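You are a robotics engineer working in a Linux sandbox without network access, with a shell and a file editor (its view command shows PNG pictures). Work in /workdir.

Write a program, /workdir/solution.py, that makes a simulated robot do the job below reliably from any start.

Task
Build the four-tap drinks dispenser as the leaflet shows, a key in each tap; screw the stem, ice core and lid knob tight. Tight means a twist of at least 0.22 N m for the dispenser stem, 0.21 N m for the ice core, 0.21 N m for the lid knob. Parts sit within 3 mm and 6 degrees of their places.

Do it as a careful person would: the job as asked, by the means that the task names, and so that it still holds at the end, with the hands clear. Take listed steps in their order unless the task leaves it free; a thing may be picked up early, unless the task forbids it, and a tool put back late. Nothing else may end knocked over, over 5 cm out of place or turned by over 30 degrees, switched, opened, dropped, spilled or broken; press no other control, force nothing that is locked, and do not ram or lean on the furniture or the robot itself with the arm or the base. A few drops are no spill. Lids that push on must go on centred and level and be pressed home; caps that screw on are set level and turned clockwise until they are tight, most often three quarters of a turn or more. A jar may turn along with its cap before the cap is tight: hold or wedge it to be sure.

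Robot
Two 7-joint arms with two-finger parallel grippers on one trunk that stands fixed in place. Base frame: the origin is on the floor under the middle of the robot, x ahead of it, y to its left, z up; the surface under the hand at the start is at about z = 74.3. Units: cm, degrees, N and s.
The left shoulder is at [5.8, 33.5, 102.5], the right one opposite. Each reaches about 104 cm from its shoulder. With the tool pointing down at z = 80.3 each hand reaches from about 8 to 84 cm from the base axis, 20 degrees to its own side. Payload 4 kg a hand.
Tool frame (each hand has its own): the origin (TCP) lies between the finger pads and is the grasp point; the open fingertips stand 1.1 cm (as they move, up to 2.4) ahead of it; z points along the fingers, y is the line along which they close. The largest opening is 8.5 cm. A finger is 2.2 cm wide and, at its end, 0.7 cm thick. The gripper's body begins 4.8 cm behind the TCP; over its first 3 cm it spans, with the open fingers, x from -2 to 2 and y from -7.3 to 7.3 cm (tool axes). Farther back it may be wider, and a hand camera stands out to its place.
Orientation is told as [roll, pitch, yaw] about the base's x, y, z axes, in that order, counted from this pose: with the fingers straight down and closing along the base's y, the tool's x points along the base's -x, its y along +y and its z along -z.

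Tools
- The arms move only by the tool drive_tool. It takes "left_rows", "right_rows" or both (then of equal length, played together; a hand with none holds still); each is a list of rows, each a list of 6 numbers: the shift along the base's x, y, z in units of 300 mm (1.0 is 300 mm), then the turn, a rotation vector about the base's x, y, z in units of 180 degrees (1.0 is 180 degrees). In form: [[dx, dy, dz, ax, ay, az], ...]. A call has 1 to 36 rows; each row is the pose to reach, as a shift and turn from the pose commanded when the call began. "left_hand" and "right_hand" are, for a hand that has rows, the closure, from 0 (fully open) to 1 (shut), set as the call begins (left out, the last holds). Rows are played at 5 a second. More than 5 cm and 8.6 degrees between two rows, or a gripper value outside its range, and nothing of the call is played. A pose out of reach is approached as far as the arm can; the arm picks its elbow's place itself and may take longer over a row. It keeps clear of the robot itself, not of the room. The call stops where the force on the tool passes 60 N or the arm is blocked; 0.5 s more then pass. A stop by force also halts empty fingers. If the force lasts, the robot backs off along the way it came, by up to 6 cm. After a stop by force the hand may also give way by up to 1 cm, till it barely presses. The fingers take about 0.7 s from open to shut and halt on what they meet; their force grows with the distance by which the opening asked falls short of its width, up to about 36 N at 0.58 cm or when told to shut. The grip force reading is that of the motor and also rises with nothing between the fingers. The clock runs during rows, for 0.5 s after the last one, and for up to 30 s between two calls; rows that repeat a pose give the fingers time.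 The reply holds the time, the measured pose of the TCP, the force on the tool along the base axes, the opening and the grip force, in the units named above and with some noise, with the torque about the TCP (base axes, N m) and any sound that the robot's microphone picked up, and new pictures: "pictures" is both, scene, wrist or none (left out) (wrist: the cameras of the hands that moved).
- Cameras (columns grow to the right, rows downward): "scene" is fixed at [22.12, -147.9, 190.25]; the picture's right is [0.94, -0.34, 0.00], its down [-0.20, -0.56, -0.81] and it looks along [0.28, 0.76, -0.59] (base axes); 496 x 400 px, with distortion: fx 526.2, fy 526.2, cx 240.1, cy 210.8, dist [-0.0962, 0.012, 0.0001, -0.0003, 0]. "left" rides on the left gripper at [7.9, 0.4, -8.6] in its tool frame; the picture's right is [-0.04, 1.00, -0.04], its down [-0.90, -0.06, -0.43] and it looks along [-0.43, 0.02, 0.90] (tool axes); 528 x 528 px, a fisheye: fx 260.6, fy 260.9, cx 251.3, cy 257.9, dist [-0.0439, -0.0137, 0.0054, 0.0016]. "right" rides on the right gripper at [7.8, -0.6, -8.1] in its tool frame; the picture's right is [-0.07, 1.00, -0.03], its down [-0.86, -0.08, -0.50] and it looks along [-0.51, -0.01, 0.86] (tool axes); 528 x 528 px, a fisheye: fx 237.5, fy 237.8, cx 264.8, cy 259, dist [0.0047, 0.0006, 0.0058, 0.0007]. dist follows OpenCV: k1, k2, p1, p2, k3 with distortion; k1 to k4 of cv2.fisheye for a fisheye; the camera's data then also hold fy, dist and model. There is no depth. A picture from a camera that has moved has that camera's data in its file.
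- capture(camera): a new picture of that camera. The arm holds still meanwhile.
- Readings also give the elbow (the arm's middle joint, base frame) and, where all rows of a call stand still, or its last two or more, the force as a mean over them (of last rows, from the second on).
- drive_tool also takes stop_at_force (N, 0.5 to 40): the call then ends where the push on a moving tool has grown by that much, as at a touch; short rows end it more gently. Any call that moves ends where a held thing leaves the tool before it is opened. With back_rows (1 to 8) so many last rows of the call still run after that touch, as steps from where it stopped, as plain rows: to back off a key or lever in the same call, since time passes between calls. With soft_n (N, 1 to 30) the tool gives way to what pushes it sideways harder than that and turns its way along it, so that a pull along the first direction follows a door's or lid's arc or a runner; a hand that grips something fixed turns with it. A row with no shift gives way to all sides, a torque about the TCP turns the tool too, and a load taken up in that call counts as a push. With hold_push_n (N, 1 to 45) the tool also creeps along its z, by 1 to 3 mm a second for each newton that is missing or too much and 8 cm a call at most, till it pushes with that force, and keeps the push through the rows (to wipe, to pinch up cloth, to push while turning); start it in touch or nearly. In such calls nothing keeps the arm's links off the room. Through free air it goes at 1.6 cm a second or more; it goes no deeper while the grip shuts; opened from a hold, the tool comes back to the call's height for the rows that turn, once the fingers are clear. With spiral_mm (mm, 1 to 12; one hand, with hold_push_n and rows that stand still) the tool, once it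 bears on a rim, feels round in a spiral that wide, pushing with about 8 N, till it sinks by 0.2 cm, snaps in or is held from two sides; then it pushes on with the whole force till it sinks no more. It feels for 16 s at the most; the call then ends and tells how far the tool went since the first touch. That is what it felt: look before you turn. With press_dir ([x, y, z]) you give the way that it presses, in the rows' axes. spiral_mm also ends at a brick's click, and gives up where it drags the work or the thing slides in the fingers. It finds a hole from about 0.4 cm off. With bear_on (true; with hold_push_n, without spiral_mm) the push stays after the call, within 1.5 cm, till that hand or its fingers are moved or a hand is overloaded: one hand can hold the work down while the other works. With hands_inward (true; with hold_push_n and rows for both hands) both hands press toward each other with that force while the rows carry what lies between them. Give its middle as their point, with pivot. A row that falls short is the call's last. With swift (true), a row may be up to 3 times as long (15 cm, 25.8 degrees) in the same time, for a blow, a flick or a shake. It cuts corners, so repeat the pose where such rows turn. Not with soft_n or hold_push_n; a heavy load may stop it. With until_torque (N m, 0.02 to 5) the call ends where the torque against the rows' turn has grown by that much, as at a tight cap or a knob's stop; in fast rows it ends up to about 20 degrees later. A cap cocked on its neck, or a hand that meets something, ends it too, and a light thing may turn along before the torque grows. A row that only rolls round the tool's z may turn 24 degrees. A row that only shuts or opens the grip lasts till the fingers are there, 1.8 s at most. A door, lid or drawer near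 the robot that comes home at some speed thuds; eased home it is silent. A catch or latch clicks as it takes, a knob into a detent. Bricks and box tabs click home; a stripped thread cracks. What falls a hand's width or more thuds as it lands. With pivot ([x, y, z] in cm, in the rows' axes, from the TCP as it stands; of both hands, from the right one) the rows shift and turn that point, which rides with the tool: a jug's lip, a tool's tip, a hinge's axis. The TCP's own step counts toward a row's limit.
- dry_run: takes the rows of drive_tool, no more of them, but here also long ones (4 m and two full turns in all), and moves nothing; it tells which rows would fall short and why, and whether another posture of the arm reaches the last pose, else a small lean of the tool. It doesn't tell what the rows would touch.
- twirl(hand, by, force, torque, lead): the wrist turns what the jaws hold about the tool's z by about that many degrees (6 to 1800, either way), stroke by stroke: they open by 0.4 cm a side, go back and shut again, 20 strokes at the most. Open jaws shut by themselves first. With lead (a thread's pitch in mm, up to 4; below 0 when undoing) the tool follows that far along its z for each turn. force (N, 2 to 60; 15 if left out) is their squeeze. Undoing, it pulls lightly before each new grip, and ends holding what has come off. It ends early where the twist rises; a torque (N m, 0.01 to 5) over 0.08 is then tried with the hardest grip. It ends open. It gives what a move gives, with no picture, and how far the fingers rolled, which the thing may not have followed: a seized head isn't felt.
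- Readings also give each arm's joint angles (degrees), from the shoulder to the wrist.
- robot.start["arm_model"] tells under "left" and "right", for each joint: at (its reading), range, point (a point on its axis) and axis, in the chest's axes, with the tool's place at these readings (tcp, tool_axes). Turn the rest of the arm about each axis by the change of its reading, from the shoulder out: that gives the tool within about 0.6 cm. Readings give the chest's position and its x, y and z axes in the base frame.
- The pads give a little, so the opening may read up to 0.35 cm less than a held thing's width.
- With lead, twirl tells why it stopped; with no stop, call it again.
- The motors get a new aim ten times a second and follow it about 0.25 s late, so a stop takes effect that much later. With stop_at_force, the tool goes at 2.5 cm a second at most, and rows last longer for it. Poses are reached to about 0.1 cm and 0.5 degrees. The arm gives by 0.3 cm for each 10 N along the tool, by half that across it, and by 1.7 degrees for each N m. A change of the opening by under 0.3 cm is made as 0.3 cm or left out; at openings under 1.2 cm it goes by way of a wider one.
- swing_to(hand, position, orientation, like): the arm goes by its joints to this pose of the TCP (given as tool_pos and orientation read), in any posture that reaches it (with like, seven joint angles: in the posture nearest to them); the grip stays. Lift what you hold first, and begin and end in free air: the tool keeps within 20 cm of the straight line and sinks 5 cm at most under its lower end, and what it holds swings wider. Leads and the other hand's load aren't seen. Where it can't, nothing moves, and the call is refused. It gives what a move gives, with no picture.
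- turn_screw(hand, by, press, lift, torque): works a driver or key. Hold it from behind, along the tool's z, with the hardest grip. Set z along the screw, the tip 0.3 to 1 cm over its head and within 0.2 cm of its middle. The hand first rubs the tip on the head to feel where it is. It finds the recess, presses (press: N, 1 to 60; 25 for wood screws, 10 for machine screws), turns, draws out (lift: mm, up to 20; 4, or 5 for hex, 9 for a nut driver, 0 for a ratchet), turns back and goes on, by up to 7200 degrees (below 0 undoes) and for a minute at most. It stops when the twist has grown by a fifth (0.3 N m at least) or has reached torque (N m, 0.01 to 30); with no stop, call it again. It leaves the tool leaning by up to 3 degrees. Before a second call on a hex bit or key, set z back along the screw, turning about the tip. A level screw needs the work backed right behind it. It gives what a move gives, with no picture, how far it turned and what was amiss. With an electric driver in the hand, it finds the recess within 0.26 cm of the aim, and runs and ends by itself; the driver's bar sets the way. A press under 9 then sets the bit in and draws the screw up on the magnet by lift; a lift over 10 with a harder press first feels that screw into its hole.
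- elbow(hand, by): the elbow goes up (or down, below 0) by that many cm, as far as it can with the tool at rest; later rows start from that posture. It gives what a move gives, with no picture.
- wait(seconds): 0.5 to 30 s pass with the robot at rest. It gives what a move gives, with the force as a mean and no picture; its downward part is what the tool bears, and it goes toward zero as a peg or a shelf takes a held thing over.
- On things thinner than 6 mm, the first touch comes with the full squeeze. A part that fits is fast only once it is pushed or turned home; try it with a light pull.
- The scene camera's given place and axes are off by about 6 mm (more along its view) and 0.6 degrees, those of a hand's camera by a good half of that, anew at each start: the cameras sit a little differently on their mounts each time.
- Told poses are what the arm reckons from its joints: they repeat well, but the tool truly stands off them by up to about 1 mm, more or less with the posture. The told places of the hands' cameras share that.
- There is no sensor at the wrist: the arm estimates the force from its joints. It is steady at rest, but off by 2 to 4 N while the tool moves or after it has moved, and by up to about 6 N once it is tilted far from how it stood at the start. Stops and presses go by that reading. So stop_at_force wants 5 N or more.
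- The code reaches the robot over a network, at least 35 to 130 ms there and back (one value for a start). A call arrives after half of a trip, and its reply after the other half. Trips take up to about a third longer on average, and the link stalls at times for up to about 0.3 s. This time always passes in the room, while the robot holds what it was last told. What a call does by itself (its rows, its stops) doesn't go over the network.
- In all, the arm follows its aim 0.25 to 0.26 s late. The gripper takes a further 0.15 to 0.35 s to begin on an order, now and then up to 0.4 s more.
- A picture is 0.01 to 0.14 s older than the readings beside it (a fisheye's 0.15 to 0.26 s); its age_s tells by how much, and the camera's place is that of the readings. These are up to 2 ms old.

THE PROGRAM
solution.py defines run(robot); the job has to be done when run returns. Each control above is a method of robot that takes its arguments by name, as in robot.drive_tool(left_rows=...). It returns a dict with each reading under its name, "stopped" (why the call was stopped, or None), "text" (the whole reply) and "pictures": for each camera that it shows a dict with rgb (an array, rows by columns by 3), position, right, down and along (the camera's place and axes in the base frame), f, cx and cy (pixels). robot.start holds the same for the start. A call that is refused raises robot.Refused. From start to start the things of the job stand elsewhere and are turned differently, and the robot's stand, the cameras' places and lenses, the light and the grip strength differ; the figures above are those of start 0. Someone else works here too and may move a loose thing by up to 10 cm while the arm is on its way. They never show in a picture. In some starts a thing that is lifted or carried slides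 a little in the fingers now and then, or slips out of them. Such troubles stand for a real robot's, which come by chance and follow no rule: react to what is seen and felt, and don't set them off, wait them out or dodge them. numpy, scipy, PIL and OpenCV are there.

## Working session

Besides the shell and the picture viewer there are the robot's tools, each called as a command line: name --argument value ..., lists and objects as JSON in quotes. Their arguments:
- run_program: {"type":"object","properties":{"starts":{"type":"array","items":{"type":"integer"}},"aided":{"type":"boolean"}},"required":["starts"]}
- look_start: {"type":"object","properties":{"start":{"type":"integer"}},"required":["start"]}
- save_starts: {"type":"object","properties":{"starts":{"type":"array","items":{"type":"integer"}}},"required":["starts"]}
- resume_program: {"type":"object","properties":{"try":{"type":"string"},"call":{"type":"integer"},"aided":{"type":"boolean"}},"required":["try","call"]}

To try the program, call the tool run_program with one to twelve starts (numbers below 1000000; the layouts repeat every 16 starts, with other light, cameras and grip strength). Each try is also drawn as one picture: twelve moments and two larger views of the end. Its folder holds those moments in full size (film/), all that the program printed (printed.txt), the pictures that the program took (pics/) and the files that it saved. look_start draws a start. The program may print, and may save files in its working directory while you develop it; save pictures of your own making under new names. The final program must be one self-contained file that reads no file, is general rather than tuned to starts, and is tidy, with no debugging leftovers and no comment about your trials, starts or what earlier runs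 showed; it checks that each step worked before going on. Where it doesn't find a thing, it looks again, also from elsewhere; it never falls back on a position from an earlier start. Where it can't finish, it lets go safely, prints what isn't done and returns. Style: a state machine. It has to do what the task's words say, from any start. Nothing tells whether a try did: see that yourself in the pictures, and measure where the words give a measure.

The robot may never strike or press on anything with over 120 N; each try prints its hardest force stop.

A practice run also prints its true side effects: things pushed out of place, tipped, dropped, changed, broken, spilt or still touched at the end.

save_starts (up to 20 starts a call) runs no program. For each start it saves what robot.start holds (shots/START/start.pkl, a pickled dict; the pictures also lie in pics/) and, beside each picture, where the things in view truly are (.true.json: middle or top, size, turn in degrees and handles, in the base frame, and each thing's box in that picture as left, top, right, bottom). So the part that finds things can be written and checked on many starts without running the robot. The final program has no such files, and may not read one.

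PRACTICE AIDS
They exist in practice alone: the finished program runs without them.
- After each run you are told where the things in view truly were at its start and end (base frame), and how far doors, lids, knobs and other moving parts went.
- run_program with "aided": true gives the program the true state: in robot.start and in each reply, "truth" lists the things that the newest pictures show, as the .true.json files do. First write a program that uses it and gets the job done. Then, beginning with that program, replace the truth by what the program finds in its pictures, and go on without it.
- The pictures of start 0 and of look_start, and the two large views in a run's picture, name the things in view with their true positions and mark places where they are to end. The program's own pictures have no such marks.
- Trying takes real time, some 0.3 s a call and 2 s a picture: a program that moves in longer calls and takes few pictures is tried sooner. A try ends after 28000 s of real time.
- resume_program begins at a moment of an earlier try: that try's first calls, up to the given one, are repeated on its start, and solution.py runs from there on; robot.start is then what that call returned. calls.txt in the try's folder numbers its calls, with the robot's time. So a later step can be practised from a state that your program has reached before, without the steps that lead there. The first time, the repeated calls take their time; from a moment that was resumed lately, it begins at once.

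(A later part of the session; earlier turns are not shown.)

```bash
cd /workdir/dev; wc -l src/*; cat build.sh; cat src/80_machine.py
```

```text
   172 src/10_geometry.py
    92 src/20_camera.py
   179 src/30_shapes.py
   194 src/40_fit.py
   106 src/45_calibrate.py
   302 src/50_find.py
   214 src/60_arms.py
   315 src/70_plan.py
   416 src/80_machine.py
  1990 total
#!/bin/sh
# build.sh: dev/sol.py only; build.sh dev ['stem,key' [n]]: solution.py with harness (drops n of these kinds); build.sh final: clean solution.py
cd /workdir && cat dev/src/*.py > dev/sol.py
[ "$1" = dev ] && cat dev/sol.py dev/harness.py > solution.py && echo "_DROPS, _NDROPS = '$2'.split(','), ${3:-99}" >> solution.py
[ "$1" = final ] && cp dev/sol.py solution.py
python -m py_compile dev/sol.py; rm -rf dev/__pycache__
# ---------------------------------------------------------------- the state machine

# Hand poses (x, y, z, yaw, tilt) of the left and the right arm from which the table is surveyed.
SURVEY = [((50, 30, 104, 170, 28), (50, -22, 104, 190, 28)),
          ((76, 30, 103, 180, 28), (74, -26, 104, 180, 28)),
          ((74, 2, 103, 165, 30), (74, -56, 104, 170, 28)),
          ((54, 0, 102, 160, 20), (52, -54, 102, 170, 20)),
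          ((60, 12, 98, 60, 0), (60, -40, 98, 70, 0)),
          ((62, 24, 96, 170, 0), (62, -28, 96, 190, 0)),
          ((60, 16, 98, 280, 0), (60, -22, 98, 310, 0))]
ELBOW_UP = {"left": [-10, 2, -10, 112, -6, 38, 12], "right": [-5, 4, -20, 111, 8, 38, -12]}
SEARCH = [(55, -62), (78, -58), (82, -34), (56, -38), (56, -14), (82, -10), (56, 10), (82, 14), (80, 38), (56, 34)]
# Where to try again with a part that has caught: so far along the pads, and so far along the closing line.
PROBES = [(0, 0), (0, 0), (0.17, 0), (-0.17, 0), (0, 0.17), (0, -0.17), (0.34, 0), (-0.34, 0)]
MOST_STROKES = 20
MOST_TRIES = 28
MOST_SEARCHES = 3


def hand_pose(x, y, z, yaw, tilt):
    return frame([x, y, z], tool_axes(yaw, tilt))


def elsewhere(attempt, distance):
    """A level shift that is nil at first and then points another way with each attempt."""
    return distance * min(attempt, 1) * heading(43 + 137 * attempt)


class State(Enum):
    SURVEY = auto()
    PLAN = auto()
    FIND = auto()
    APPROACH = auto()
    GRASP = auto()
    DRAW = auto()
    LIFT = auto()
    AIM = auto()
    LOWER = auto()
    SCREW = auto()
    RELEASE = auto()
    CHECK = auto()
    RECOVER = auto()
    FINISH = auto()
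    DONE = auto()


class Builder:
    """The state machine. Each state is a method that returns the next state."""

    def __init__(self, robot):
        self.body = Body(robot)
        self.arm = self.body.arms[1]
        self.scene = self.planner = self.move = None
        self.held = None          # the pose of the part in the hand, in the tool's frame
        self.origin = None        # where that part was taken from
        self.misses = 0           # how often it failed to go in since then
        self.tries = Counter()    # moves and setbacks, for each step of the leaflet
        self.searches = Counter()  # searches of the whole table that were in vain, for each kind

    def run(self):
        state = State.SURVEY
        while state is not State.DONE:
            try:
                state = getattr(self, state.name.lower())()
            except Setback as setback:
                print(f"{self.step.kind}, {state.name.lower()}: {setback}")
                self.tries[self.progress] += 1
                if isinstance(setback, Slipped) and self.held is not None:
                    self.note_fall()
                if state is State.FINISH:
                    state = State.DONE
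                else:
                    state = State.RECOVER if self.tries[self.progress] < MOST_TRIES + 4 else State.FINISH

    # ------------------------------------------------------------ helpers

    @property
    def progress(self):
        return len(self.scene.built) if self.scene else 0

    @property
    def step(self):
        return LEAFLET[min(self.progress, len(LEAFLET) - 1)]

    @property
    def part(self):
        return PARTS[self.move.thing.kind]

    def carried(self):
        """The held part, brought up to date with the hand."""
        self.move.thing.pose = self.arm.pose @ self.held
        return self.move.thing

    def note_fall(self):
        """The held part has fallen: expect it in its place if it was over that, else on the table."""
        thing, self.held = self.carried(), None
        fallen = thing.resting(np.r_[thing.middle[:2], self.scene.table.z]).pose
        thing.pose = self.move.goal if apart(thing.pose, self.move.goal) < 2 else fallen

    def balls(self, arm):
        """The hand's balls, with those of what it holds."""
        if self.held is None or arm is not self.arm:
            return np.vstack([hand_balls(round(gap, 1)) for gap in (arm.gap, FULL_GAP * (1 - arm.closure))])
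        skin = self.move.thing.moved(self.held).point(self.move.thing.shape.skin)
        return np.vstack([hand_balls(round(arm.gap, 1)), np.c_[skin, np.full(len(skin), 0.2)]])

    def obstacles(self, roaming=0.0):
        table = [0, 0, 200, self.scene.table.z]
        return np.vstack([self.scene.pillars([] if self.held is None else [self.move.thing], roaming), table])

    def route(self, goal, arm=None):
        arm = arm or self.arm
        return arm.route(goal, self.balls(arm), self.obstacles(ROAMING))

    def raised(self, pose, least, roaming=0.0):
        """The pose, raised by at least so much and till the hand is clear of everything."""
        return shifted(pose, UP * max(least, lift_needed(pose[None], self.balls(self.arm), self.obstacles(roaming), 1.0)[0]))

    def down_to(self, pose):
        """Rows' poses that go level till they are over a nearby pose, and then straight down on it."""
        return straight(self.arm.aim, shifted(pose, max((self.arm.aim - pose)[2, 3], 0.6) * UP), pose) + [pose]

    def park(self, arm):
        goal = hand_pose(34, 56 * arm.outward, 108, 180 + 30 * arm.outward, 5)
        if apart(arm.pose, goal) > 2:
            arm.go(self.route(goal, arm))

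    def take_arm(self, arm):
        """Work with this arm, with the other one out of its way."""
        for other in self.body.arms:
            if other is not arm:
                self.park(other)
        self.arm = arm

    def open_hand(self, by):
        self.arm.ask_gap(self.move.width + by)
        self.arm.stay(4)

    def shut_hand(self, **options):
        self.arm.ask_gap(0)
        self.arm.stay(6, **options)
        if abs(self.arm.gap - self.move.width) > 0.35:
            raise Setback("the fingers did not close on it")

    def look_around(self, point):
        """Three pictures of what lies round a point."""
        self.take_arm(min(self.body.arms, key=lambda arm: np.linalg.norm(point - arm.shoulder)))
        arm, views, out = self.arm, [], bearing(point - self.arm.shoulder)
        arm.ask_gap(0)
        for side in (-1, 0, 1):
            x, y, _ = point - (17 if side else 14) * heading(out + 85 * side)
            z = max(self.scene.table.z + 21, point[2] + 12)
            pose = arm.within_reach(hand_pose(x, y, z, out + 180 + 25 * side, 26), EASY_REACH)
            views.append(arm.look(self.route(arm.within_reach(self.raised(pose, 0, ROAMING), FULL_REACH))))
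        return views

    def vantage(self, aligned, target):
        """A pose near the aligned one from which the camera looks steeply past the held part at the target's top."""
        arm, over = self.arm, self.raised(aligned, target.top[2] + 1.0 - self.move.goal[2, 3])
        marks = target.top + np.array([1.2 * heading(a) - z * UP for a in range(0, 360, 60) for z in (0, 1.5)])
        steepest = (target.top - arm.last_view.from_pose(over).eye) * [1, 1, 0]
        for shift in sorted(shifts_within(15, 1.5), key=lambda s: np.linalg.norm(s - steepest) + 0.6 * np.linalg.norm(s)):
            pose = shifted(over, shift)
            view, part = arm.last_view.from_pose(pose), self.move.thing.moved(pose @ self.held)
            hidden = [solid.hides(part.local(marks), part.local(view.eye)) for solid in part.shape.solids]
            if view.sees(marks).all() and not np.any(hidden) and arm.posture(self.raised(pose, 0))[0] < FULL_REACH:
                return self.raised(pose, 0)
        return over

    def check_hold(self, view):
        """See whether the part has slid in the fingers, and if so, how it sits now."""
        if self.arm.gap < self.move.width - 0.35:
            raise Slipped("it is no longer in the fingers")
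        pads = place(view.tool, (fingertip(self.move.width) - 0.7) * UP)
        self.held = np.linalg.inv(view.tool) @ refit_held(self.carried(), view, pads, self.part.play).pose

    def follow_stack(self, support, view, hiding):
        """See where a built part is now and move the others and the goal with it. Returns how far off it was."""
        seen = settle(support, [view], 0.6, hiding)
        if seen.match < LEAST_MATCH:
            nearby = np.linalg.norm((PLACES - support.at)[..., :2], axis=-1) < ROAMING + 2
            guesses = candidates(standing(support.kind, support.at[2], support.size), [view], nearby, 4)
            seen = max([seen] + [settle(guess, [view], 1.0, hiding) for guess in guesses], key=lambda fit: fit.match)
            if seen.match < 2 * LEAST_MATCH:
                raise Setback(f"the {support.kind} is not where it was")
        change, distance = seen.pose @ np.linalg.inv(support.pose), apart(seen.pose, support.pose)
        self.move.goal = change @ self.move.goal
        for thing in self.scene.built:
            thing.pose = change @ thing.pose
        return distance

    def target(self):
        """What the held part has to go on or into."""
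        support = self.scene.named(self.part.support)
        if self.part.kind == "key":
            return Thing("tap", frame([*self.move.goal[:2, 3], support.at[2]]), support.size)
        return self.scene.named("stem") if self.part.kind == "seal" else support

    # ------------------------------------------------------------ states

    def survey(self):
        """Look over the whole table with both hands, calibrate their cameras and find the parts."""
        arms, views, aside = self.body.arms, [], elsewhere(self.tries[0], 3.0)
        for arm, pose in zip(arms, SURVEY[0]):
            arm.swing(shifted(hand_pose(*pose), aside), ELBOW_UP[arm.side])
            arm.ask_gap(0)
        for poses in SURVEY:
            goals = {arm: shifted(hand_pose(*pose), aside) for arm, pose in zip(arms, poses)}
            self.body.play({arm: eased(partial(between, arm.aim, goal, spin=arm.spin_to(goal))) + [goal] * 2
                            for arm, goal in goals.items()}, pictures="wrist")
            views += [arm.view() for arm in arms]
        self.scene = Scene(views, {arm.side: arm.mount for arm in arms})
        self.planner = Planner(self.scene, arms)
        return State.PLAN

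    def plan(self):
        """Choose the next move toward the leaflet's next step."""
        scene, step, self.move = self.scene, self.step, None
        self.tries[self.progress] += 1
        if self.progress == len(LEAFLET) or self.tries[self.progress] >= MOST_TRIES:
            return State.FINISH
        if not scene.waiting(step.kind) or scene.missing - set(self.searches):
            return State.FIND
        for thing in scene.waiting(step.kind):
            if scene.built and not step.twist and self.planner.seated(thing):
                scene.build(thing)
                return State.PLAN
        move = self.planner.advance(step.kind)
        if move is None:
            scene.lose(scene.waiting(step.kind)[0])
            raise Setback("no hand can get at it")
        self.take_arm(move.arm)
        self.move = move
        return State.APPROACH

    def find(self):
        """Look again for the missing parts: round where they were last, then all over the table."""
        scene, points = self.scene, [thing.middle for thing in self.scene.lost]
        table = [np.r_[xy, scene.table.z] + elsewhere(self.searches[self.step.kind], 8.0) for xy in SEARCH]
        points += sorted(table, key=lambda point: min((np.linalg.norm(point - last) for last in points), default=0))
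        while scene.missing and points:
            views = self.look_around(points[0])
            points = [point for point in points if np.linalg.norm(point - points[0]) > 7]
            scene.review(views)
            scene.regain(views)
        scene.lost, self.planner.site = [], None
        self.searches = Counter({kind: self.searches[kind] + 1 for kind in scene.missing})
        gone = not scene.waiting(self.step.kind) and self.searches[self.step.kind] >= MOST_SEARCHES
        return State.FINISH if gone else State.PLAN

    def approach(self):
        """Come over the part and see exactly where it is now, and that its neighbours have stayed."""
        arm, move, scene, thing = self.arm, self.move, self.scene, self.move.thing
        arm.ask_gap(max(move.width + OPENING, 6.5))
        for roaming in (ROAMING, 0):
            pose = self.raised(thing.pose @ move.grip, 4.0, roaming)
            if roaming or np.linalg.norm((arm.aim - pose)[:3, 3]) > 1.5:
                view = arm.look(self.route(arm.within_reach(pose, FULL_REACH)) if roaming else straight(arm.aim, pose))
                scene.review([view], [thing])
                if not roaming or best_views(thing, [view], 1):
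                    seen = settle(thing, [view], 1.0, scene.near(thing))
                    if seen.match < LEAST_MATCH:
                        raise Setback("it is not where it was")
                    thing.pose = seen.pose
                if scene.lost:
                    return State.PLAN
        if thing.kind == "foot" and move.to_seat and np.linalg.norm(thing.at - move.goal[:3, 3]) < 0.8:
            scene.build(thing)
            return State.PLAN
        return State.GRASP

    def grasp(self):
        """Close the fingers on the part, and see how it sits in them."""
        arm, move, thing = self.arm, self.move, self.move.thing
        pose = thing.pose @ move.grip
        self.planner.failed.append(pose)
        arm.ask_gap(move.width + move.opening)
        before = shifted(pose, 3.5 * thing.pose[:3, 2]) if self.part.rim else pose
        over = shifted(before, (arm.aim - before)[2, 3] * UP)
        arm.go(straight(arm.aim, over) + [over] * 3)
        arm.follow(straight(arm.aim, before, pose), stop_at_force=12)
        if np.linalg.norm((arm.pose - pose)[:3, 3]) > 0.45:
            raise Setback("the fingers met something")
        self.shut_hand(pictures="wrist")
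        self.planner.failed.pop()
        view, closing = arm.view(), pose[:3, 1]
        self.origin, self.misses = thing.pose, 0
        thing.pose = shifted(thing.pose, closing * (closing @ (arm.pose - pose)[:3, 3]))
        if not self.part.rim:
            spread = np.array([0.1, 0.1, 0, 0.3, 0.3, 3 if thing.kind == "tap ring" else 0])
            thing.pose = refine(thing, [view], spread, self.scene.near(thing), pivot=thing.at).pose
        self.held = np.linalg.inv(arm.pose) @ thing.pose
        if self.part.rim:
            self.check_hold(view)
        if self.part.twist and move.to_seat and np.linalg.norm(thing.at - move.goal[:3, 3]) < 0.8:
            return State.SCREW
        return State.DRAW if move.drawn else State.LIFT

    def draw(self):
        """Slide the part along the table."""
        self.arm.go(straight(self.arm.aim, shifted(self.arm.aim, (self.move.goal - self.origin)[:3, 3])))
        return State.RELEASE

    def lift(self):
        """Lift the part straight up and see that it has come along."""
        self.check_hold(self.arm.look(straight(self.arm.aim, shifted(self.arm.aim, 3.5 * UP))))
        return State.AIM

    def aim(self):
        """Carry the part to where the camera sees both it and its goal, and measure both."""
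        move, scene = self.move, self.scene
        aligned = move.goal @ np.linalg.inv(self.held)
        if not (move.to_seat and scene.built):
            self.check_hold(self.arm.look(self.route(self.raised(aligned, 3.0))))
            return State.LOWER
        view = self.arm.look(self.route(self.vantage(aligned, self.target())))
        self.check_hold(view)
        support = scene.named(self.part.support)
        hiding = [self.carried()] + scene.built[scene.built.index(support) + 1:]
        if self.follow_stack(support, view, hiding) > 1:
            return State.AIM
        if self.part.kind == "key":
            move.goal[:2, 3] = refine(self.target(), [view], np.array([0.03, 0.03, 0, 0, 0, 0]), hiding).at[:2]
        return State.LOWER

    def lower(self):
        """Line the part up over its goal and bring it down gently till it bears."""
        arm, move, part = self.arm, self.move, self.part
        probe = turn(UP * bearing(arm.aim[:3, 0]))[:, :2] @ PROBES[self.misses % len(PROBES)]
        home = shifted(move.goal, probe) @ np.linalg.inv(self.held)
        start = shifted(home, ((part.entry - part.seat) * self.scene.size + 1.0 if move.to_seat else 2.0) * UP)
        home[2, 3] += part.runs * self.scene.size * move.to_seat
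        arm.go(self.down_to(start))
        miss = (move.goal[:3, 3] + probe - self.carried().at) * [1, 1, 0]
        arm.follow([shifted(arm.aim, miss - z * UP) for z in np.arange(0.1, (arm.pose - home)[2, 3] + 0.65, 0.2)],
                   stop_at_force=6)
        if (arm.pose - home)[2, 3] > part.slack and move.to_seat and part.feel:
            arm.stay(3, hold_push_n=8, spiral_mm=3, press_dir=[0, 0, -1])
        if (arm.pose - home)[2, 3] > part.slack:
            raise Setback("it caught on the way down")
        return State.SCREW if part.twist and move.to_seat else State.RELEASE

    def screw(self):
        """Turn the part clockwise, stroke by stroke, till it has twice running held more than the twist asked for."""
        arm, start, proofs = self.arm, self.arm.pose, 0
        axis, self.held = (self.move.goal[:2, 3] + self.carried().at[:2]) / 2, None
        angles = np.arange(0, np.clip(arm.roll + ROLL_LIMIT, 40, 150), ROW_TURN)
        arm.follow([turned(arm.aim, -angle * UP, np.r_[axis, 0]) for angle in angles], hold_push_n=5)
        for _ in range(MOST_STROKES):
            if abs(wrap(yaw_and_tilt(arm.pose)[0] - yaw_and_tilt(start)[0])) > 70:
                axis = pivot_between(start, arm.pose)
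            loaded = arm.read("ft_torque")[2]
            self.open_hand(1.4)
            proofs = proofs + 1 if loaded - arm.read("ft_torque")[2] > self.part.twist + 0.04 else 0
            if proofs == 2:
                return State.CHECK
            centred = frame([*axis, arm.pose[2, 3]], tool_axes(yaw_and_tilt(arm.pose)[0]))
            back = rolled(centred, -15 if proofs else arm.roll - ROLL_LIMIT)
            arm.go([centred] + back)
            arm.go(back[-1:])
            self.shut_hand()
            start = arm.pose
            if proofs or arm.follow(rolled(arm.aim, 270, 10), hold_push_n=5, until_torque=0.3):
                arm.follow(rolled(arm.aim, 9, 2))
        raise Setback("it did not get tight")

    def release(self):
        self.carried()
        self.held = None
        self.open_hand(1.2)
        return State.CHECK

    def check(self):
        """Rise from the part and see that it stays where it belongs."""
        arm, move, scene = self.arm, self.move, self.scene
        move.thing.pose = move.goal
        view = arm.look(straight(arm.aim, self.raised(arm.aim, 4.0)))
        seen = settle(move.thing, [view], 0.6, scene.near(move.thing))
        if seen.match < LEAST_MATCH or (move.to_seat and apart(seen.pose, move.goal) > 0.35):
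            raise Setback("it is not in its place")
        move.thing.pose = seen.pose
        if move.to_seat:
            scene.build(move.thing)
        return State.PLAN

    def recover(self):
        """After a setback: aim a held part anew or take it back; else let go, rise and look for it."""
        arm, move = self.arm, self.move
        if move is None:
            return State.PLAN if self.scene else State.SURVEY
        if self.held is None:
            self.open_hand(move.opening)
            self.scene.lose(move.thing)
            clear = self.raised(arm.aim, 0.5)
            arm.go(straight(arm.aim, clear, arm.within_reach(self.raised(clear, 0.5, ROAMING), FULL_REACH)))
            return State.PLAN
        self.misses += 1
        if self.misses >= len(PROBES) or self.tries[self.progress] >= MOST_TRIES:
            move.goal, move.to_seat = self.origin, False
        arm.go(straight(arm.aim, self.raised(arm.aim, 1.0)))
        return State.AIM

    def finish(self):
        """Take the hands clear and tell what is left undone."""
        undone = [part.kind for part in LEAFLET[self.progress:]]
        print("Not done: " + ", ".join(undone) if undone else "The dispenser is built.")
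        if self.held is not None:
            self.arm.follow(straight(self.arm.aim, shifted(self.arm.aim, -30 * UP)), stop_at_force=6)
            self.release()
        for arm in self.body.arms if self.scene else ():
            self.park(arm)
        return State.DONE


def run(robot):
    Builder(robot).run()
```

```bash
cd /workdir/dev; cat src/70_plan.py
```

```text
# ---------------------------------------------------------------- the leaflet

@dataclass(frozen=True)
class Part:
    """How a kind of part is held and where it goes, at the nominal size."""
    kind: str
    seat: float          # its bottom over the table once it is in place
    entry: float         # its bottom over the table where it can first catch on the way down
    support: str         # the built part by which it is aimed
    width: float         # what the fingers close on
    tips: float          # how far over its bottom the fingertips stay
    tilt: float = 45.0   # how far the hand may be tilted as it sets the part in
    rim: float = 0.0     # the radius at which it is pinched by its wall
    waist: tuple = ()    # when it lies: how far along it is taken, and its width there
    twist: float = 0.0   # N m to which it is screwed
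    weight: float = 3.0  # N
    runs: float = 0.0    # how far it runs down by itself, where the hand cannot follow
    feel: bool = False   # if it catches, it may be rubbed round till it sinks
    slack: float = 0.85  # a touch nearer to its seat than this means that it has gone in
    play: tuple = (0, 0, 1.3, 0, 15, 0)   # how it can slide and swing in the fingers


LEAFLET = [
    Part("foot", 0.0, 1.0, "", 2.26, 1.75, weight=14.8),
    Part("drip pan", 1.55, 5.4, "foot", 0.45, 0.38, tilt=38, rim=8.15, play=(0, 0, 0, 8, 8, 8)),
    Part("drip grid", 1.85, 5.4, "foot", 3.6, 1.3, feel=True),
    Part("stem", 4.07, 5.4, "foot", 3.39, 5.7, tilt=0, waist=(4.1, 3.0), twist=0.22, feel=True),
    Part("tap ring", 9.6, 13.85, "stem", 4.82, 1.8, feel=True),
    *[Part("key", 11.5, 13.2, "tap ring", 0.75, 2.15, tilt=30, waist=(2.85, 2.44), slack=1.35, play=(0,) * 6)] * 4,
    Part("seal", 13.2, 15.65, "tap ring", 4.52, 0.03, tilt=20, feel=True),
    Part("globe", 13.7, 15.65, "stem", 0.69, 5.6, tilt=50, rim=4.6, play=(0, 0, 1.3, 0, 8, 8)),
    Part("ice core", 14.2, 15.65, "stem", 3.03, 6.2, tilt=0, waist=(5.0, 3.0), twist=0.21, feel=True),
    Part("strainer", 14.2, 26.1, "ice core", 4.11, 0.45, tilt=0, runs=5.5),
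    Part("lid", 21.2, 26.1, "ice core", 2.64, 2.55, feel=True, slack=0.35),
    Part("knob", 24.9, 26.1, "ice core", 3.0, 1.0, tilt=0, waist=(2.15, 3.0), twist=0.21, feel=True),
]
PARTS = {part.kind: part for part in LEAFLET}


# ---------------------------------------------------------------- planning

TILTS = (0, 10, 20, 30, 38, 45, 50)
SIDE_GRIPS = [(1.2, 0), (0.4, 0), (0.4, 25), (0.4, -25)]   # how far past a lying part's axis, and how far round it
OPENING, NARROW_OPENING = 1.8, 0.8
UNWORKABLE = 1000.0


@dataclass
class Transfer:
    """One arm's carrying of one part, to its seat or to a spot on the table."""
    arm: Arm
    thing: Thing
    width: float
    opening: float            # how much wider than the part the fingers come down
    grip: np.ndarray          # the tool's pose in the part's frame
    to_seat: bool
    cost: float
    goal: np.ndarray = None   # the part's pose when it is set down
    drawn: bool = False       # it is slid along the table

    @property
    def works(self):
        return self.cost < UNWORKABLE


def cheapest(moves):
    return min(moves, key=lambda move: move.cost)


def yawed(pose, step, about=None):
    """An array of the pose turned about the vertical, step by step, all the way round."""
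    return np.array([turned(pose, UP * yaw, about) for yaw in np.arange(0, 360, step)])


def lies(thing):
    return bool(PARTS[thing.kind].waist) and lean(thing.pose) > 45


def pinch(point, width, yaw, tilt, across):
    """The tool's pose with its fingertips down at a point's level, and the point so far off their middle."""
    rise = (1.1 - abs(across)) * abs(math.sin(math.radians(tilt)))
    return frame(point + rise * UP, tool_axes(yaw, tilt)) @ frame([across, 0, -fingertip(width)])


def grips(thing, most_tilt):
    """The ways to hold a thing: its width there, an array of like tool poses in its frame, and a cost."""
    part, size, folds = PARTS[thing.kind], thing.size, thing.shape.folds
    if lies(thing):
        point, width = thing.point(part.waist[0] * UP), part.waist[1] * size
        for (depth, roll), tilt, side in product(SIDE_GRIPS[:1 if folds else None], range(-50, 51, 10), (90, -90)):
            tips = point - min(depth, point[2] - thing.floor - 0.1) * UP
            pose = pinch(tips, width, bearing(thing.pose[:3, 0]) + side, tilt, np.clip(tilt / 40, -1.1, 1.1))
            pose = turned(pose, roll * thing.pose[:3, 2], point)
            yield width, np.linalg.inv(thing.pose) @ pose[None], (depth < 1) * (4 + abs(tilt) / 5)
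        return
    tilts = {sign * tilt for tilt in TILTS for sign in (1, -1 if lean(thing.pose) > 4 else 1) if tilt <= most_tilt}
    for tilt, side in product(sorted(tilts), (1, -1) if part.rim else (0,)):
        grip = pinch(size * np.array([0, side * part.rim, part.tips]), size * part.width, 45 * (folds == 4), tilt,
                     0 if part.rim else np.clip(tilt / 45, -0.55, 0.55))
        yield size * part.width, yawed(grip, 360 / (folds or 24), np.zeros(3)), 0


def excess(value, start, scale):
    """A cost that is 0 up to start, and 1 at a distance of scale beyond it."""
    return np.maximum((value - start) / scale, 0) ** 2


def strain(arm, poses, lift, weight, balls, pillars, floor):
    """What it costs the arm to stand at each of the poses, over a floor, and to rise from there."""
    burden = arm.burden(poses, weight)
    lowest = (poses[:, 2, :3] @ balls[:, :3].T + poses[:, 2, 3:] - balls[:, 3] - 0.8 * (balls[:, 2] < -4)).min(1)
    cost = excess(burden, EASY_BURDEN, 1.5) + 1.5 * (1 + poses[:, 2, 2])
    cost += UNWORKABLE * ((burden > FULL_BURDEN) | (lowest < floor - 0.1) | (poses[:, 2, 2] > -0.42))
    for rise in (lift, 0):
        reach, forearm, bend, roll = arm.posture(frame(rise * UP) @ poses)
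        cost += excess(reach, 66, 4) + excess(reach, 42, -6) + excess(bend, 35, -15) + excess(bend, 95, 12)
        cost += 0.3 * (roll / 100) ** 2 + excess(np.abs(roll), 115, 20)
        cost += UNWORKABLE * ((reach > FULL_REACH) | (bend < 12) | (bend > 110) | (np.abs(roll) > ROLL_LIMIT))
    pillars = pillars - [0, 0, 0, 2] * (pillars[:, 3:] < floor + 0.3)
    for n in np.nonzero(cost < UNWORKABLE)[0]:
        limb = [np.r_[-WRIST_BACK * UP - k * forearm[n] @ poses[n, :3, :3], 5.0] for k in (7, 14, 21)]
        room = clearance(poses[n:n + 1], np.vstack([balls, limb]), pillars)[0]
        cost[n] += excess(room, 1.6, -0.7) + UNWORKABLE * (room < 0.2)
    return cost


class Planner:
    """Chooses the building site, and for each part an arm, a grip and, if need be, a stop on the way."""

    def __init__(self, scene, arms):
        self.scene, self.arms, self.site = scene, arms, None
        self.failed = []   # tool poses at which a grasp has come to nothing

    def seats(self, kind):
        """Where the next part of this kind may go."""
        scene, support = self.scene, self.scene.named(PARTS[kind].support)
        z = scene.table.z + PARTS[kind].seat * scene.size
        if kind != "key":
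            return [frame([*(support.at if support else self.site)[:2], z])]
        seats = [frame([*support.point(tap[:3, 3])[:2], z], (support.pose @ tap)[:3, :3] @ turn(UP * 90)) for tap in TAPS]
        return [seat for seat in seats if all(apart(seat, thing.pose) > 2 for thing in scene.built)]

    def seated(self, thing):
        """Whether a part sits in its seat, a key also turned as it should be."""
        return lean(thing.pose) < 4 and any(
            np.linalg.norm(thing.at - seat[:3, 3]) < 0.4
            and (thing.kind != "key" or abs(thing.pose[:3, 0] @ seat[:3, 1]) < 0.08) for seat in self.seats(thing.kind))

    def transfer(self, thing, goals=None, to_seat=False, without=()):
        """The cheapest way to carry a thing in one go to one of some goals. Without goals, only to take hold of it."""
        scene, part, moves = self.scene, PARTS[thing.kind], []
        beside = scene.pillars([thing, *without, *scene.built * to_seat])
        around = beside if to_seat and apart(thing.pose, goals[0]) < 1 else scene.pillars([thing, *without])
        lift = max([5.0] + [other.top[2] + 1 - goals[0, 2, 3] for other in scene.built * to_seat])
        weight = 0 if goals is None else part.weight * scene.size ** 3
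        ways = grips(thing, part.tilt if to_seat else TILTS[-1])
        for arm, opening, (width, holds, extra) in product(self.arms, (OPENING, NARROW_OPENING), ways):
            balls, starts = hand_balls(round(width + opening, 1)), thing.pose @ holds
            costs = strain(arm, starts, 5.0, weight, balls, around, thing.floor) + extra + 5 * (OPENING - opening)
            for pose in self.failed:
                costs += 4 * (np.linalg.norm((starts - pose) * [1, 1, 1, 0.2], axis=(1, 2)) < 1)
            move = Transfer(arm, thing, width, opening, holds[costs.argmin()], to_seat, costs.min())
            if goals is not None and move.works:
                costs = strain(arm, goals @ move.grip, lift, weight, balls, beside, scene.table.z)
                costs += np.abs(arm.posture(goals @ move.grip)[3] - arm.posture(thing.pose @ move.grip)[3]) / 150
                move.goal, move.cost = goals[costs.argmin()], move.cost + costs.min()
            moves.append(move)
        return cheapest(moves)

    def key_moves(self):
        """The moves of the cheapest way to share out the waiting keys among the empty taps."""
        seats = self.seats("key")
        moves = [[self.transfer(key, yawed(seat, 180), True) for seat in seats] for key in self.scene.waiting("key")]
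        sharings = [[row[n] for row, n in zip(moves, order)] for order in permutations(range(len(seats)), len(moves))]
        return min(sharings, key=lambda sharing: sum(move.cost for move in sharing))

    def to_seat(self, thing):
        """The cheapest way to a part's seat; for the tap ring, with what the keys will cost then."""
        seat = self.seats(thing.kind)[0]
        if thing.kind != "tap ring":
            return self.transfer(thing, yawed(seat, 15), True)
        moves = [self.transfer(thing, yawed(turned(seat, UP * yaw), 90), True) for yaw in range(0, 90, 15)]
        for move in moves:
            if move.works:
                later = Planner(self.scene.with_built(thing, move.goal), self.arms)
                move.cost += sum(min(key.cost, 60) for key in later.key_moves()) / 4
        return cheapest(moves)

    def overreach(self, arm, kind, points, height, tilt):
        """Roughly, the wrist's distance beyond easy reach with a part's bottom at a height over the points."""
        part = PARTS[kind]
        sine, cosine = math.sin(math.radians(tilt)), math.cos(math.radians(tilt))
        length = WRIST_BACK + fingertip(part.width)
        level = np.linalg.norm(points[..., :2] - arm.shoulder[:2], axis=-1) - length * sine * (0.7 if SHAPES[kind].folds else 1)
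        rise = self.scene.table.z + (height + part.tips) * self.scene.size + length * cosine - arm.shoulder[2]
        return np.hypot(level, rise) - EASY_REACH

    def best_site(self):
        """The spot to build on: within reach for every step, and with few parts to clear out of the way."""
        scene, foot = self.scene, self.scene.named("foot")
        spots = np.vstack([foot.at, level_grid((42, -62), (76, 62), 1.0, scene.table.z).reshape(-1, 3)])
        cost = 0.01 * np.linalg.norm(spots - foot.at, axis=1) + 0.5 * (np.arange(len(spots)) > 0)
        cost += excess(scene.table.margin(spots), 9.5, -2) ** 2 + excess(room_at(spots, scene.leaflet), 16, -2)
        for thing in scene.fixtures + [thing for thing in scene.loose if thing is not foot]:
            room = room_at(spots, thing.pillars()) / scene.size
            if thing.kind in ("key block", "seal rest", "key"):
                cost += excess(room, {"key block": 10.2, "seal rest": 8.8, "key": 13.5}[thing.kind], -1.3) ** 2
            else:
                cost += np.minimum(excess(room, self.room_needed(thing) + 2, -2), 1.2)
        top = 0
        for part in dict.fromkeys(LEAFLET):
            thing, ways = scene.named(part.kind), []
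            for arm in self.arms:
                relay = thing is not None and self.overreach(arm, part.kind, thing.at, 5, part.tilt) > 1.5
                beyond = self.overreach(arm, part.kind, spots, top + 1, part.tilt) + TAP_RADIUS * (part.kind == "key")
                ways.append(excess(beyond, -1, 3) ** 2 + relay * (UNWORKABLE if part.kind == "key" else 1.2))
            cost += np.min(ways, axis=0)
            top = max(top, part.seat + SHAPES[part.kind].height)
        return spots[cost.argmin()]

    @staticmethod
    def room_needed(thing):
        """How far from the dispenser's axis a waiting part has to keep."""
        return {"drip pan": 7.7, "drip grid": 9.4, "stem": 9.6, "seal": 9.6}.get(thing.kind, 10.4)

    def in_the_way(self, thing):
        """Whether a waiting part stands too near the site, or has fallen over or onto something."""
        return thing.kind != "key" and (
            room_at(self.site, thing.pillars()) < self.room_needed(thing) * thing.size or lean(thing.pose) > 4
            or (thing.floor > self.scene.table.z + 0.3 and thing.kind != "seal"))

    def set_aside(self, thing, onward=False, lying=False):
        """Stand a thing on a free spot, or lay it there crosswise to the arm.

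        With onward, the spot is one from which it can then be taken to its seat.
        """
        scene, site, part = self.scene, self.site, PARTS[thing.kind]
        model = thing.moved(frame(rotation=turn([thing.shape.leans[0] if lying else 0, 0, 0])))
        spots = level_grid((42, -70), (86, 70), 1.5, scene.table.z).reshape(-1, 3)
        arm = min(self.arms, key=lambda arm: np.linalg.norm(site - arm.shoulder))
        distance = np.linalg.norm(spots - thing.at, axis=1)
        room, margin = room_at(spots, scene.pillars([thing])), scene.table.margin(spots)
        cost = 0.03 * distance + excess(distance, 6, -2) + excess(margin, model.radius + 5, -2)
        cost += excess(room, max(model.radius + 3, 8), -2.5) ** 2
        cost += excess(np.linalg.norm(spots - site, axis=1), 15 + model.radius, -2)
        cost += excess(self.overreach(arm, part.kind, spots, 5, 0 if lying else part.tilt / 2), -3, 3)
        cost += UNWORKABLE * ((np.minimum(room, margin) < model.radius + 1) | (not self.transfer(thing).works))
        moves = []
        while cost.min() < UNWORKABLE and len(moves) < 25 and not any(move.cost < 5 + len(moves) for move in moves):
            spot = spots[cost.argmin()]
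            goals = yawed(model.resting(spot).pose, 15, spot)
            move = self.transfer(thing, goals[np.abs(goals[:, :3, 2] @ heading(bearing(spot - arm.shoulder))) < 0.4])
            if onward and move.works:
                move.cost += self.transfer(thing.moved(move.goal), yawed(self.seats(thing.kind)[0], 15), True, [thing]).cost
            move.cost += cost.min()
            moves.append(move)
            cost[np.linalg.norm(spots - spot, axis=1) < 6] = UNWORKABLE
        if moves and cheapest(moves).works:
            return cheapest(moves)
        return self.set_aside(thing, lying=True) if lies(thing) and not lying else None

    def neighbours(self, thing):
        """The parts near a thing that can be set aside."""
        return [other for other in self.scene.loose
                if other is not thing and other.kind != "key" and apart(other.pose, thing.pose) < 22]

    def unblock(self, thing, seats=None):
        """Carry off a neighbour that keeps the hand from a thing, or from a grip that suits one of some seats."""
        def works(*without):
            return self.transfer(thing, seats, seats is not None, without).works

        others = self.neighbours(thing)
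        if works() or not works(*others):
            return None
        others.sort(key=lambda other: (not works(other), apart(other.pose, thing.pose)))
        return next(filter(None, map(self.set_aside, others)), None)

    def draw_nearer(self, thing):
        """Slide a thing toward the shoulder that cannot lift it from so far, or first clear its way."""
        move, radius = self.transfer(thing), thing.radius + 0.8
        if not move.works:
            return None
        inward, pillars = bearing(move.arm.shoulder - thing.at), self.scene.pillars([thing])
        way = max((thing.at + np.outer([1.5, 3], heading(inward + angle)) for angle in (0, -25, 25, -50, 50)),
                  key=lambda points: min(room_at(points, pillars).min(), radius))
        if room_at(way, pillars).min() >= radius:
            return replace(move, goal=frame(way[-1], thing.pose[:3, :3]), drawn=True)
        others = [other for other in self.neighbours(thing) if room_at(way, other.pillars()).min() < radius]
        return next(filter(None, map(self.set_aside, others)), None)

    def next_key(self):
        """The next move that brings a key nearer to a tap."""
        moves = self.key_moves()
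        move = min(moves, key=lambda move: (not move.works, np.linalg.norm((move.thing.at - self.site)[:2])))
        if move.works:
            return move
        return (self.unblock(move.thing, np.vstack([yawed(seat, 180) for seat in self.seats("key")]))
                or (self.set_aside(move.thing, lying=True) if lies(move.thing) else None))

    def advance(self, kind):
        """The next move that brings a waiting part of this kind nearer to its seat."""
        scene = self.scene
        if scene.built or self.site is None:
            self.site = scene.built[0].at if scene.built else self.best_site()
        for thing in sorted(scene.loose, key=lambda thing: -thing.top[2]):
            if thing.kind != kind and self.in_the_way(thing) and (move := self.set_aside(thing) or self.unblock(thing)):
                return move
        if kind == "key":
            return self.next_key()
        thing = scene.waiting(kind)[0]
        if lean(thing.pose) < 4 and (move := self.to_seat(thing)).works:
            return move
        return self.set_aside(thing, onward=True) or self.unblock(thing) or (self.draw_nearer(thing) if kind == "foot" else None)
```

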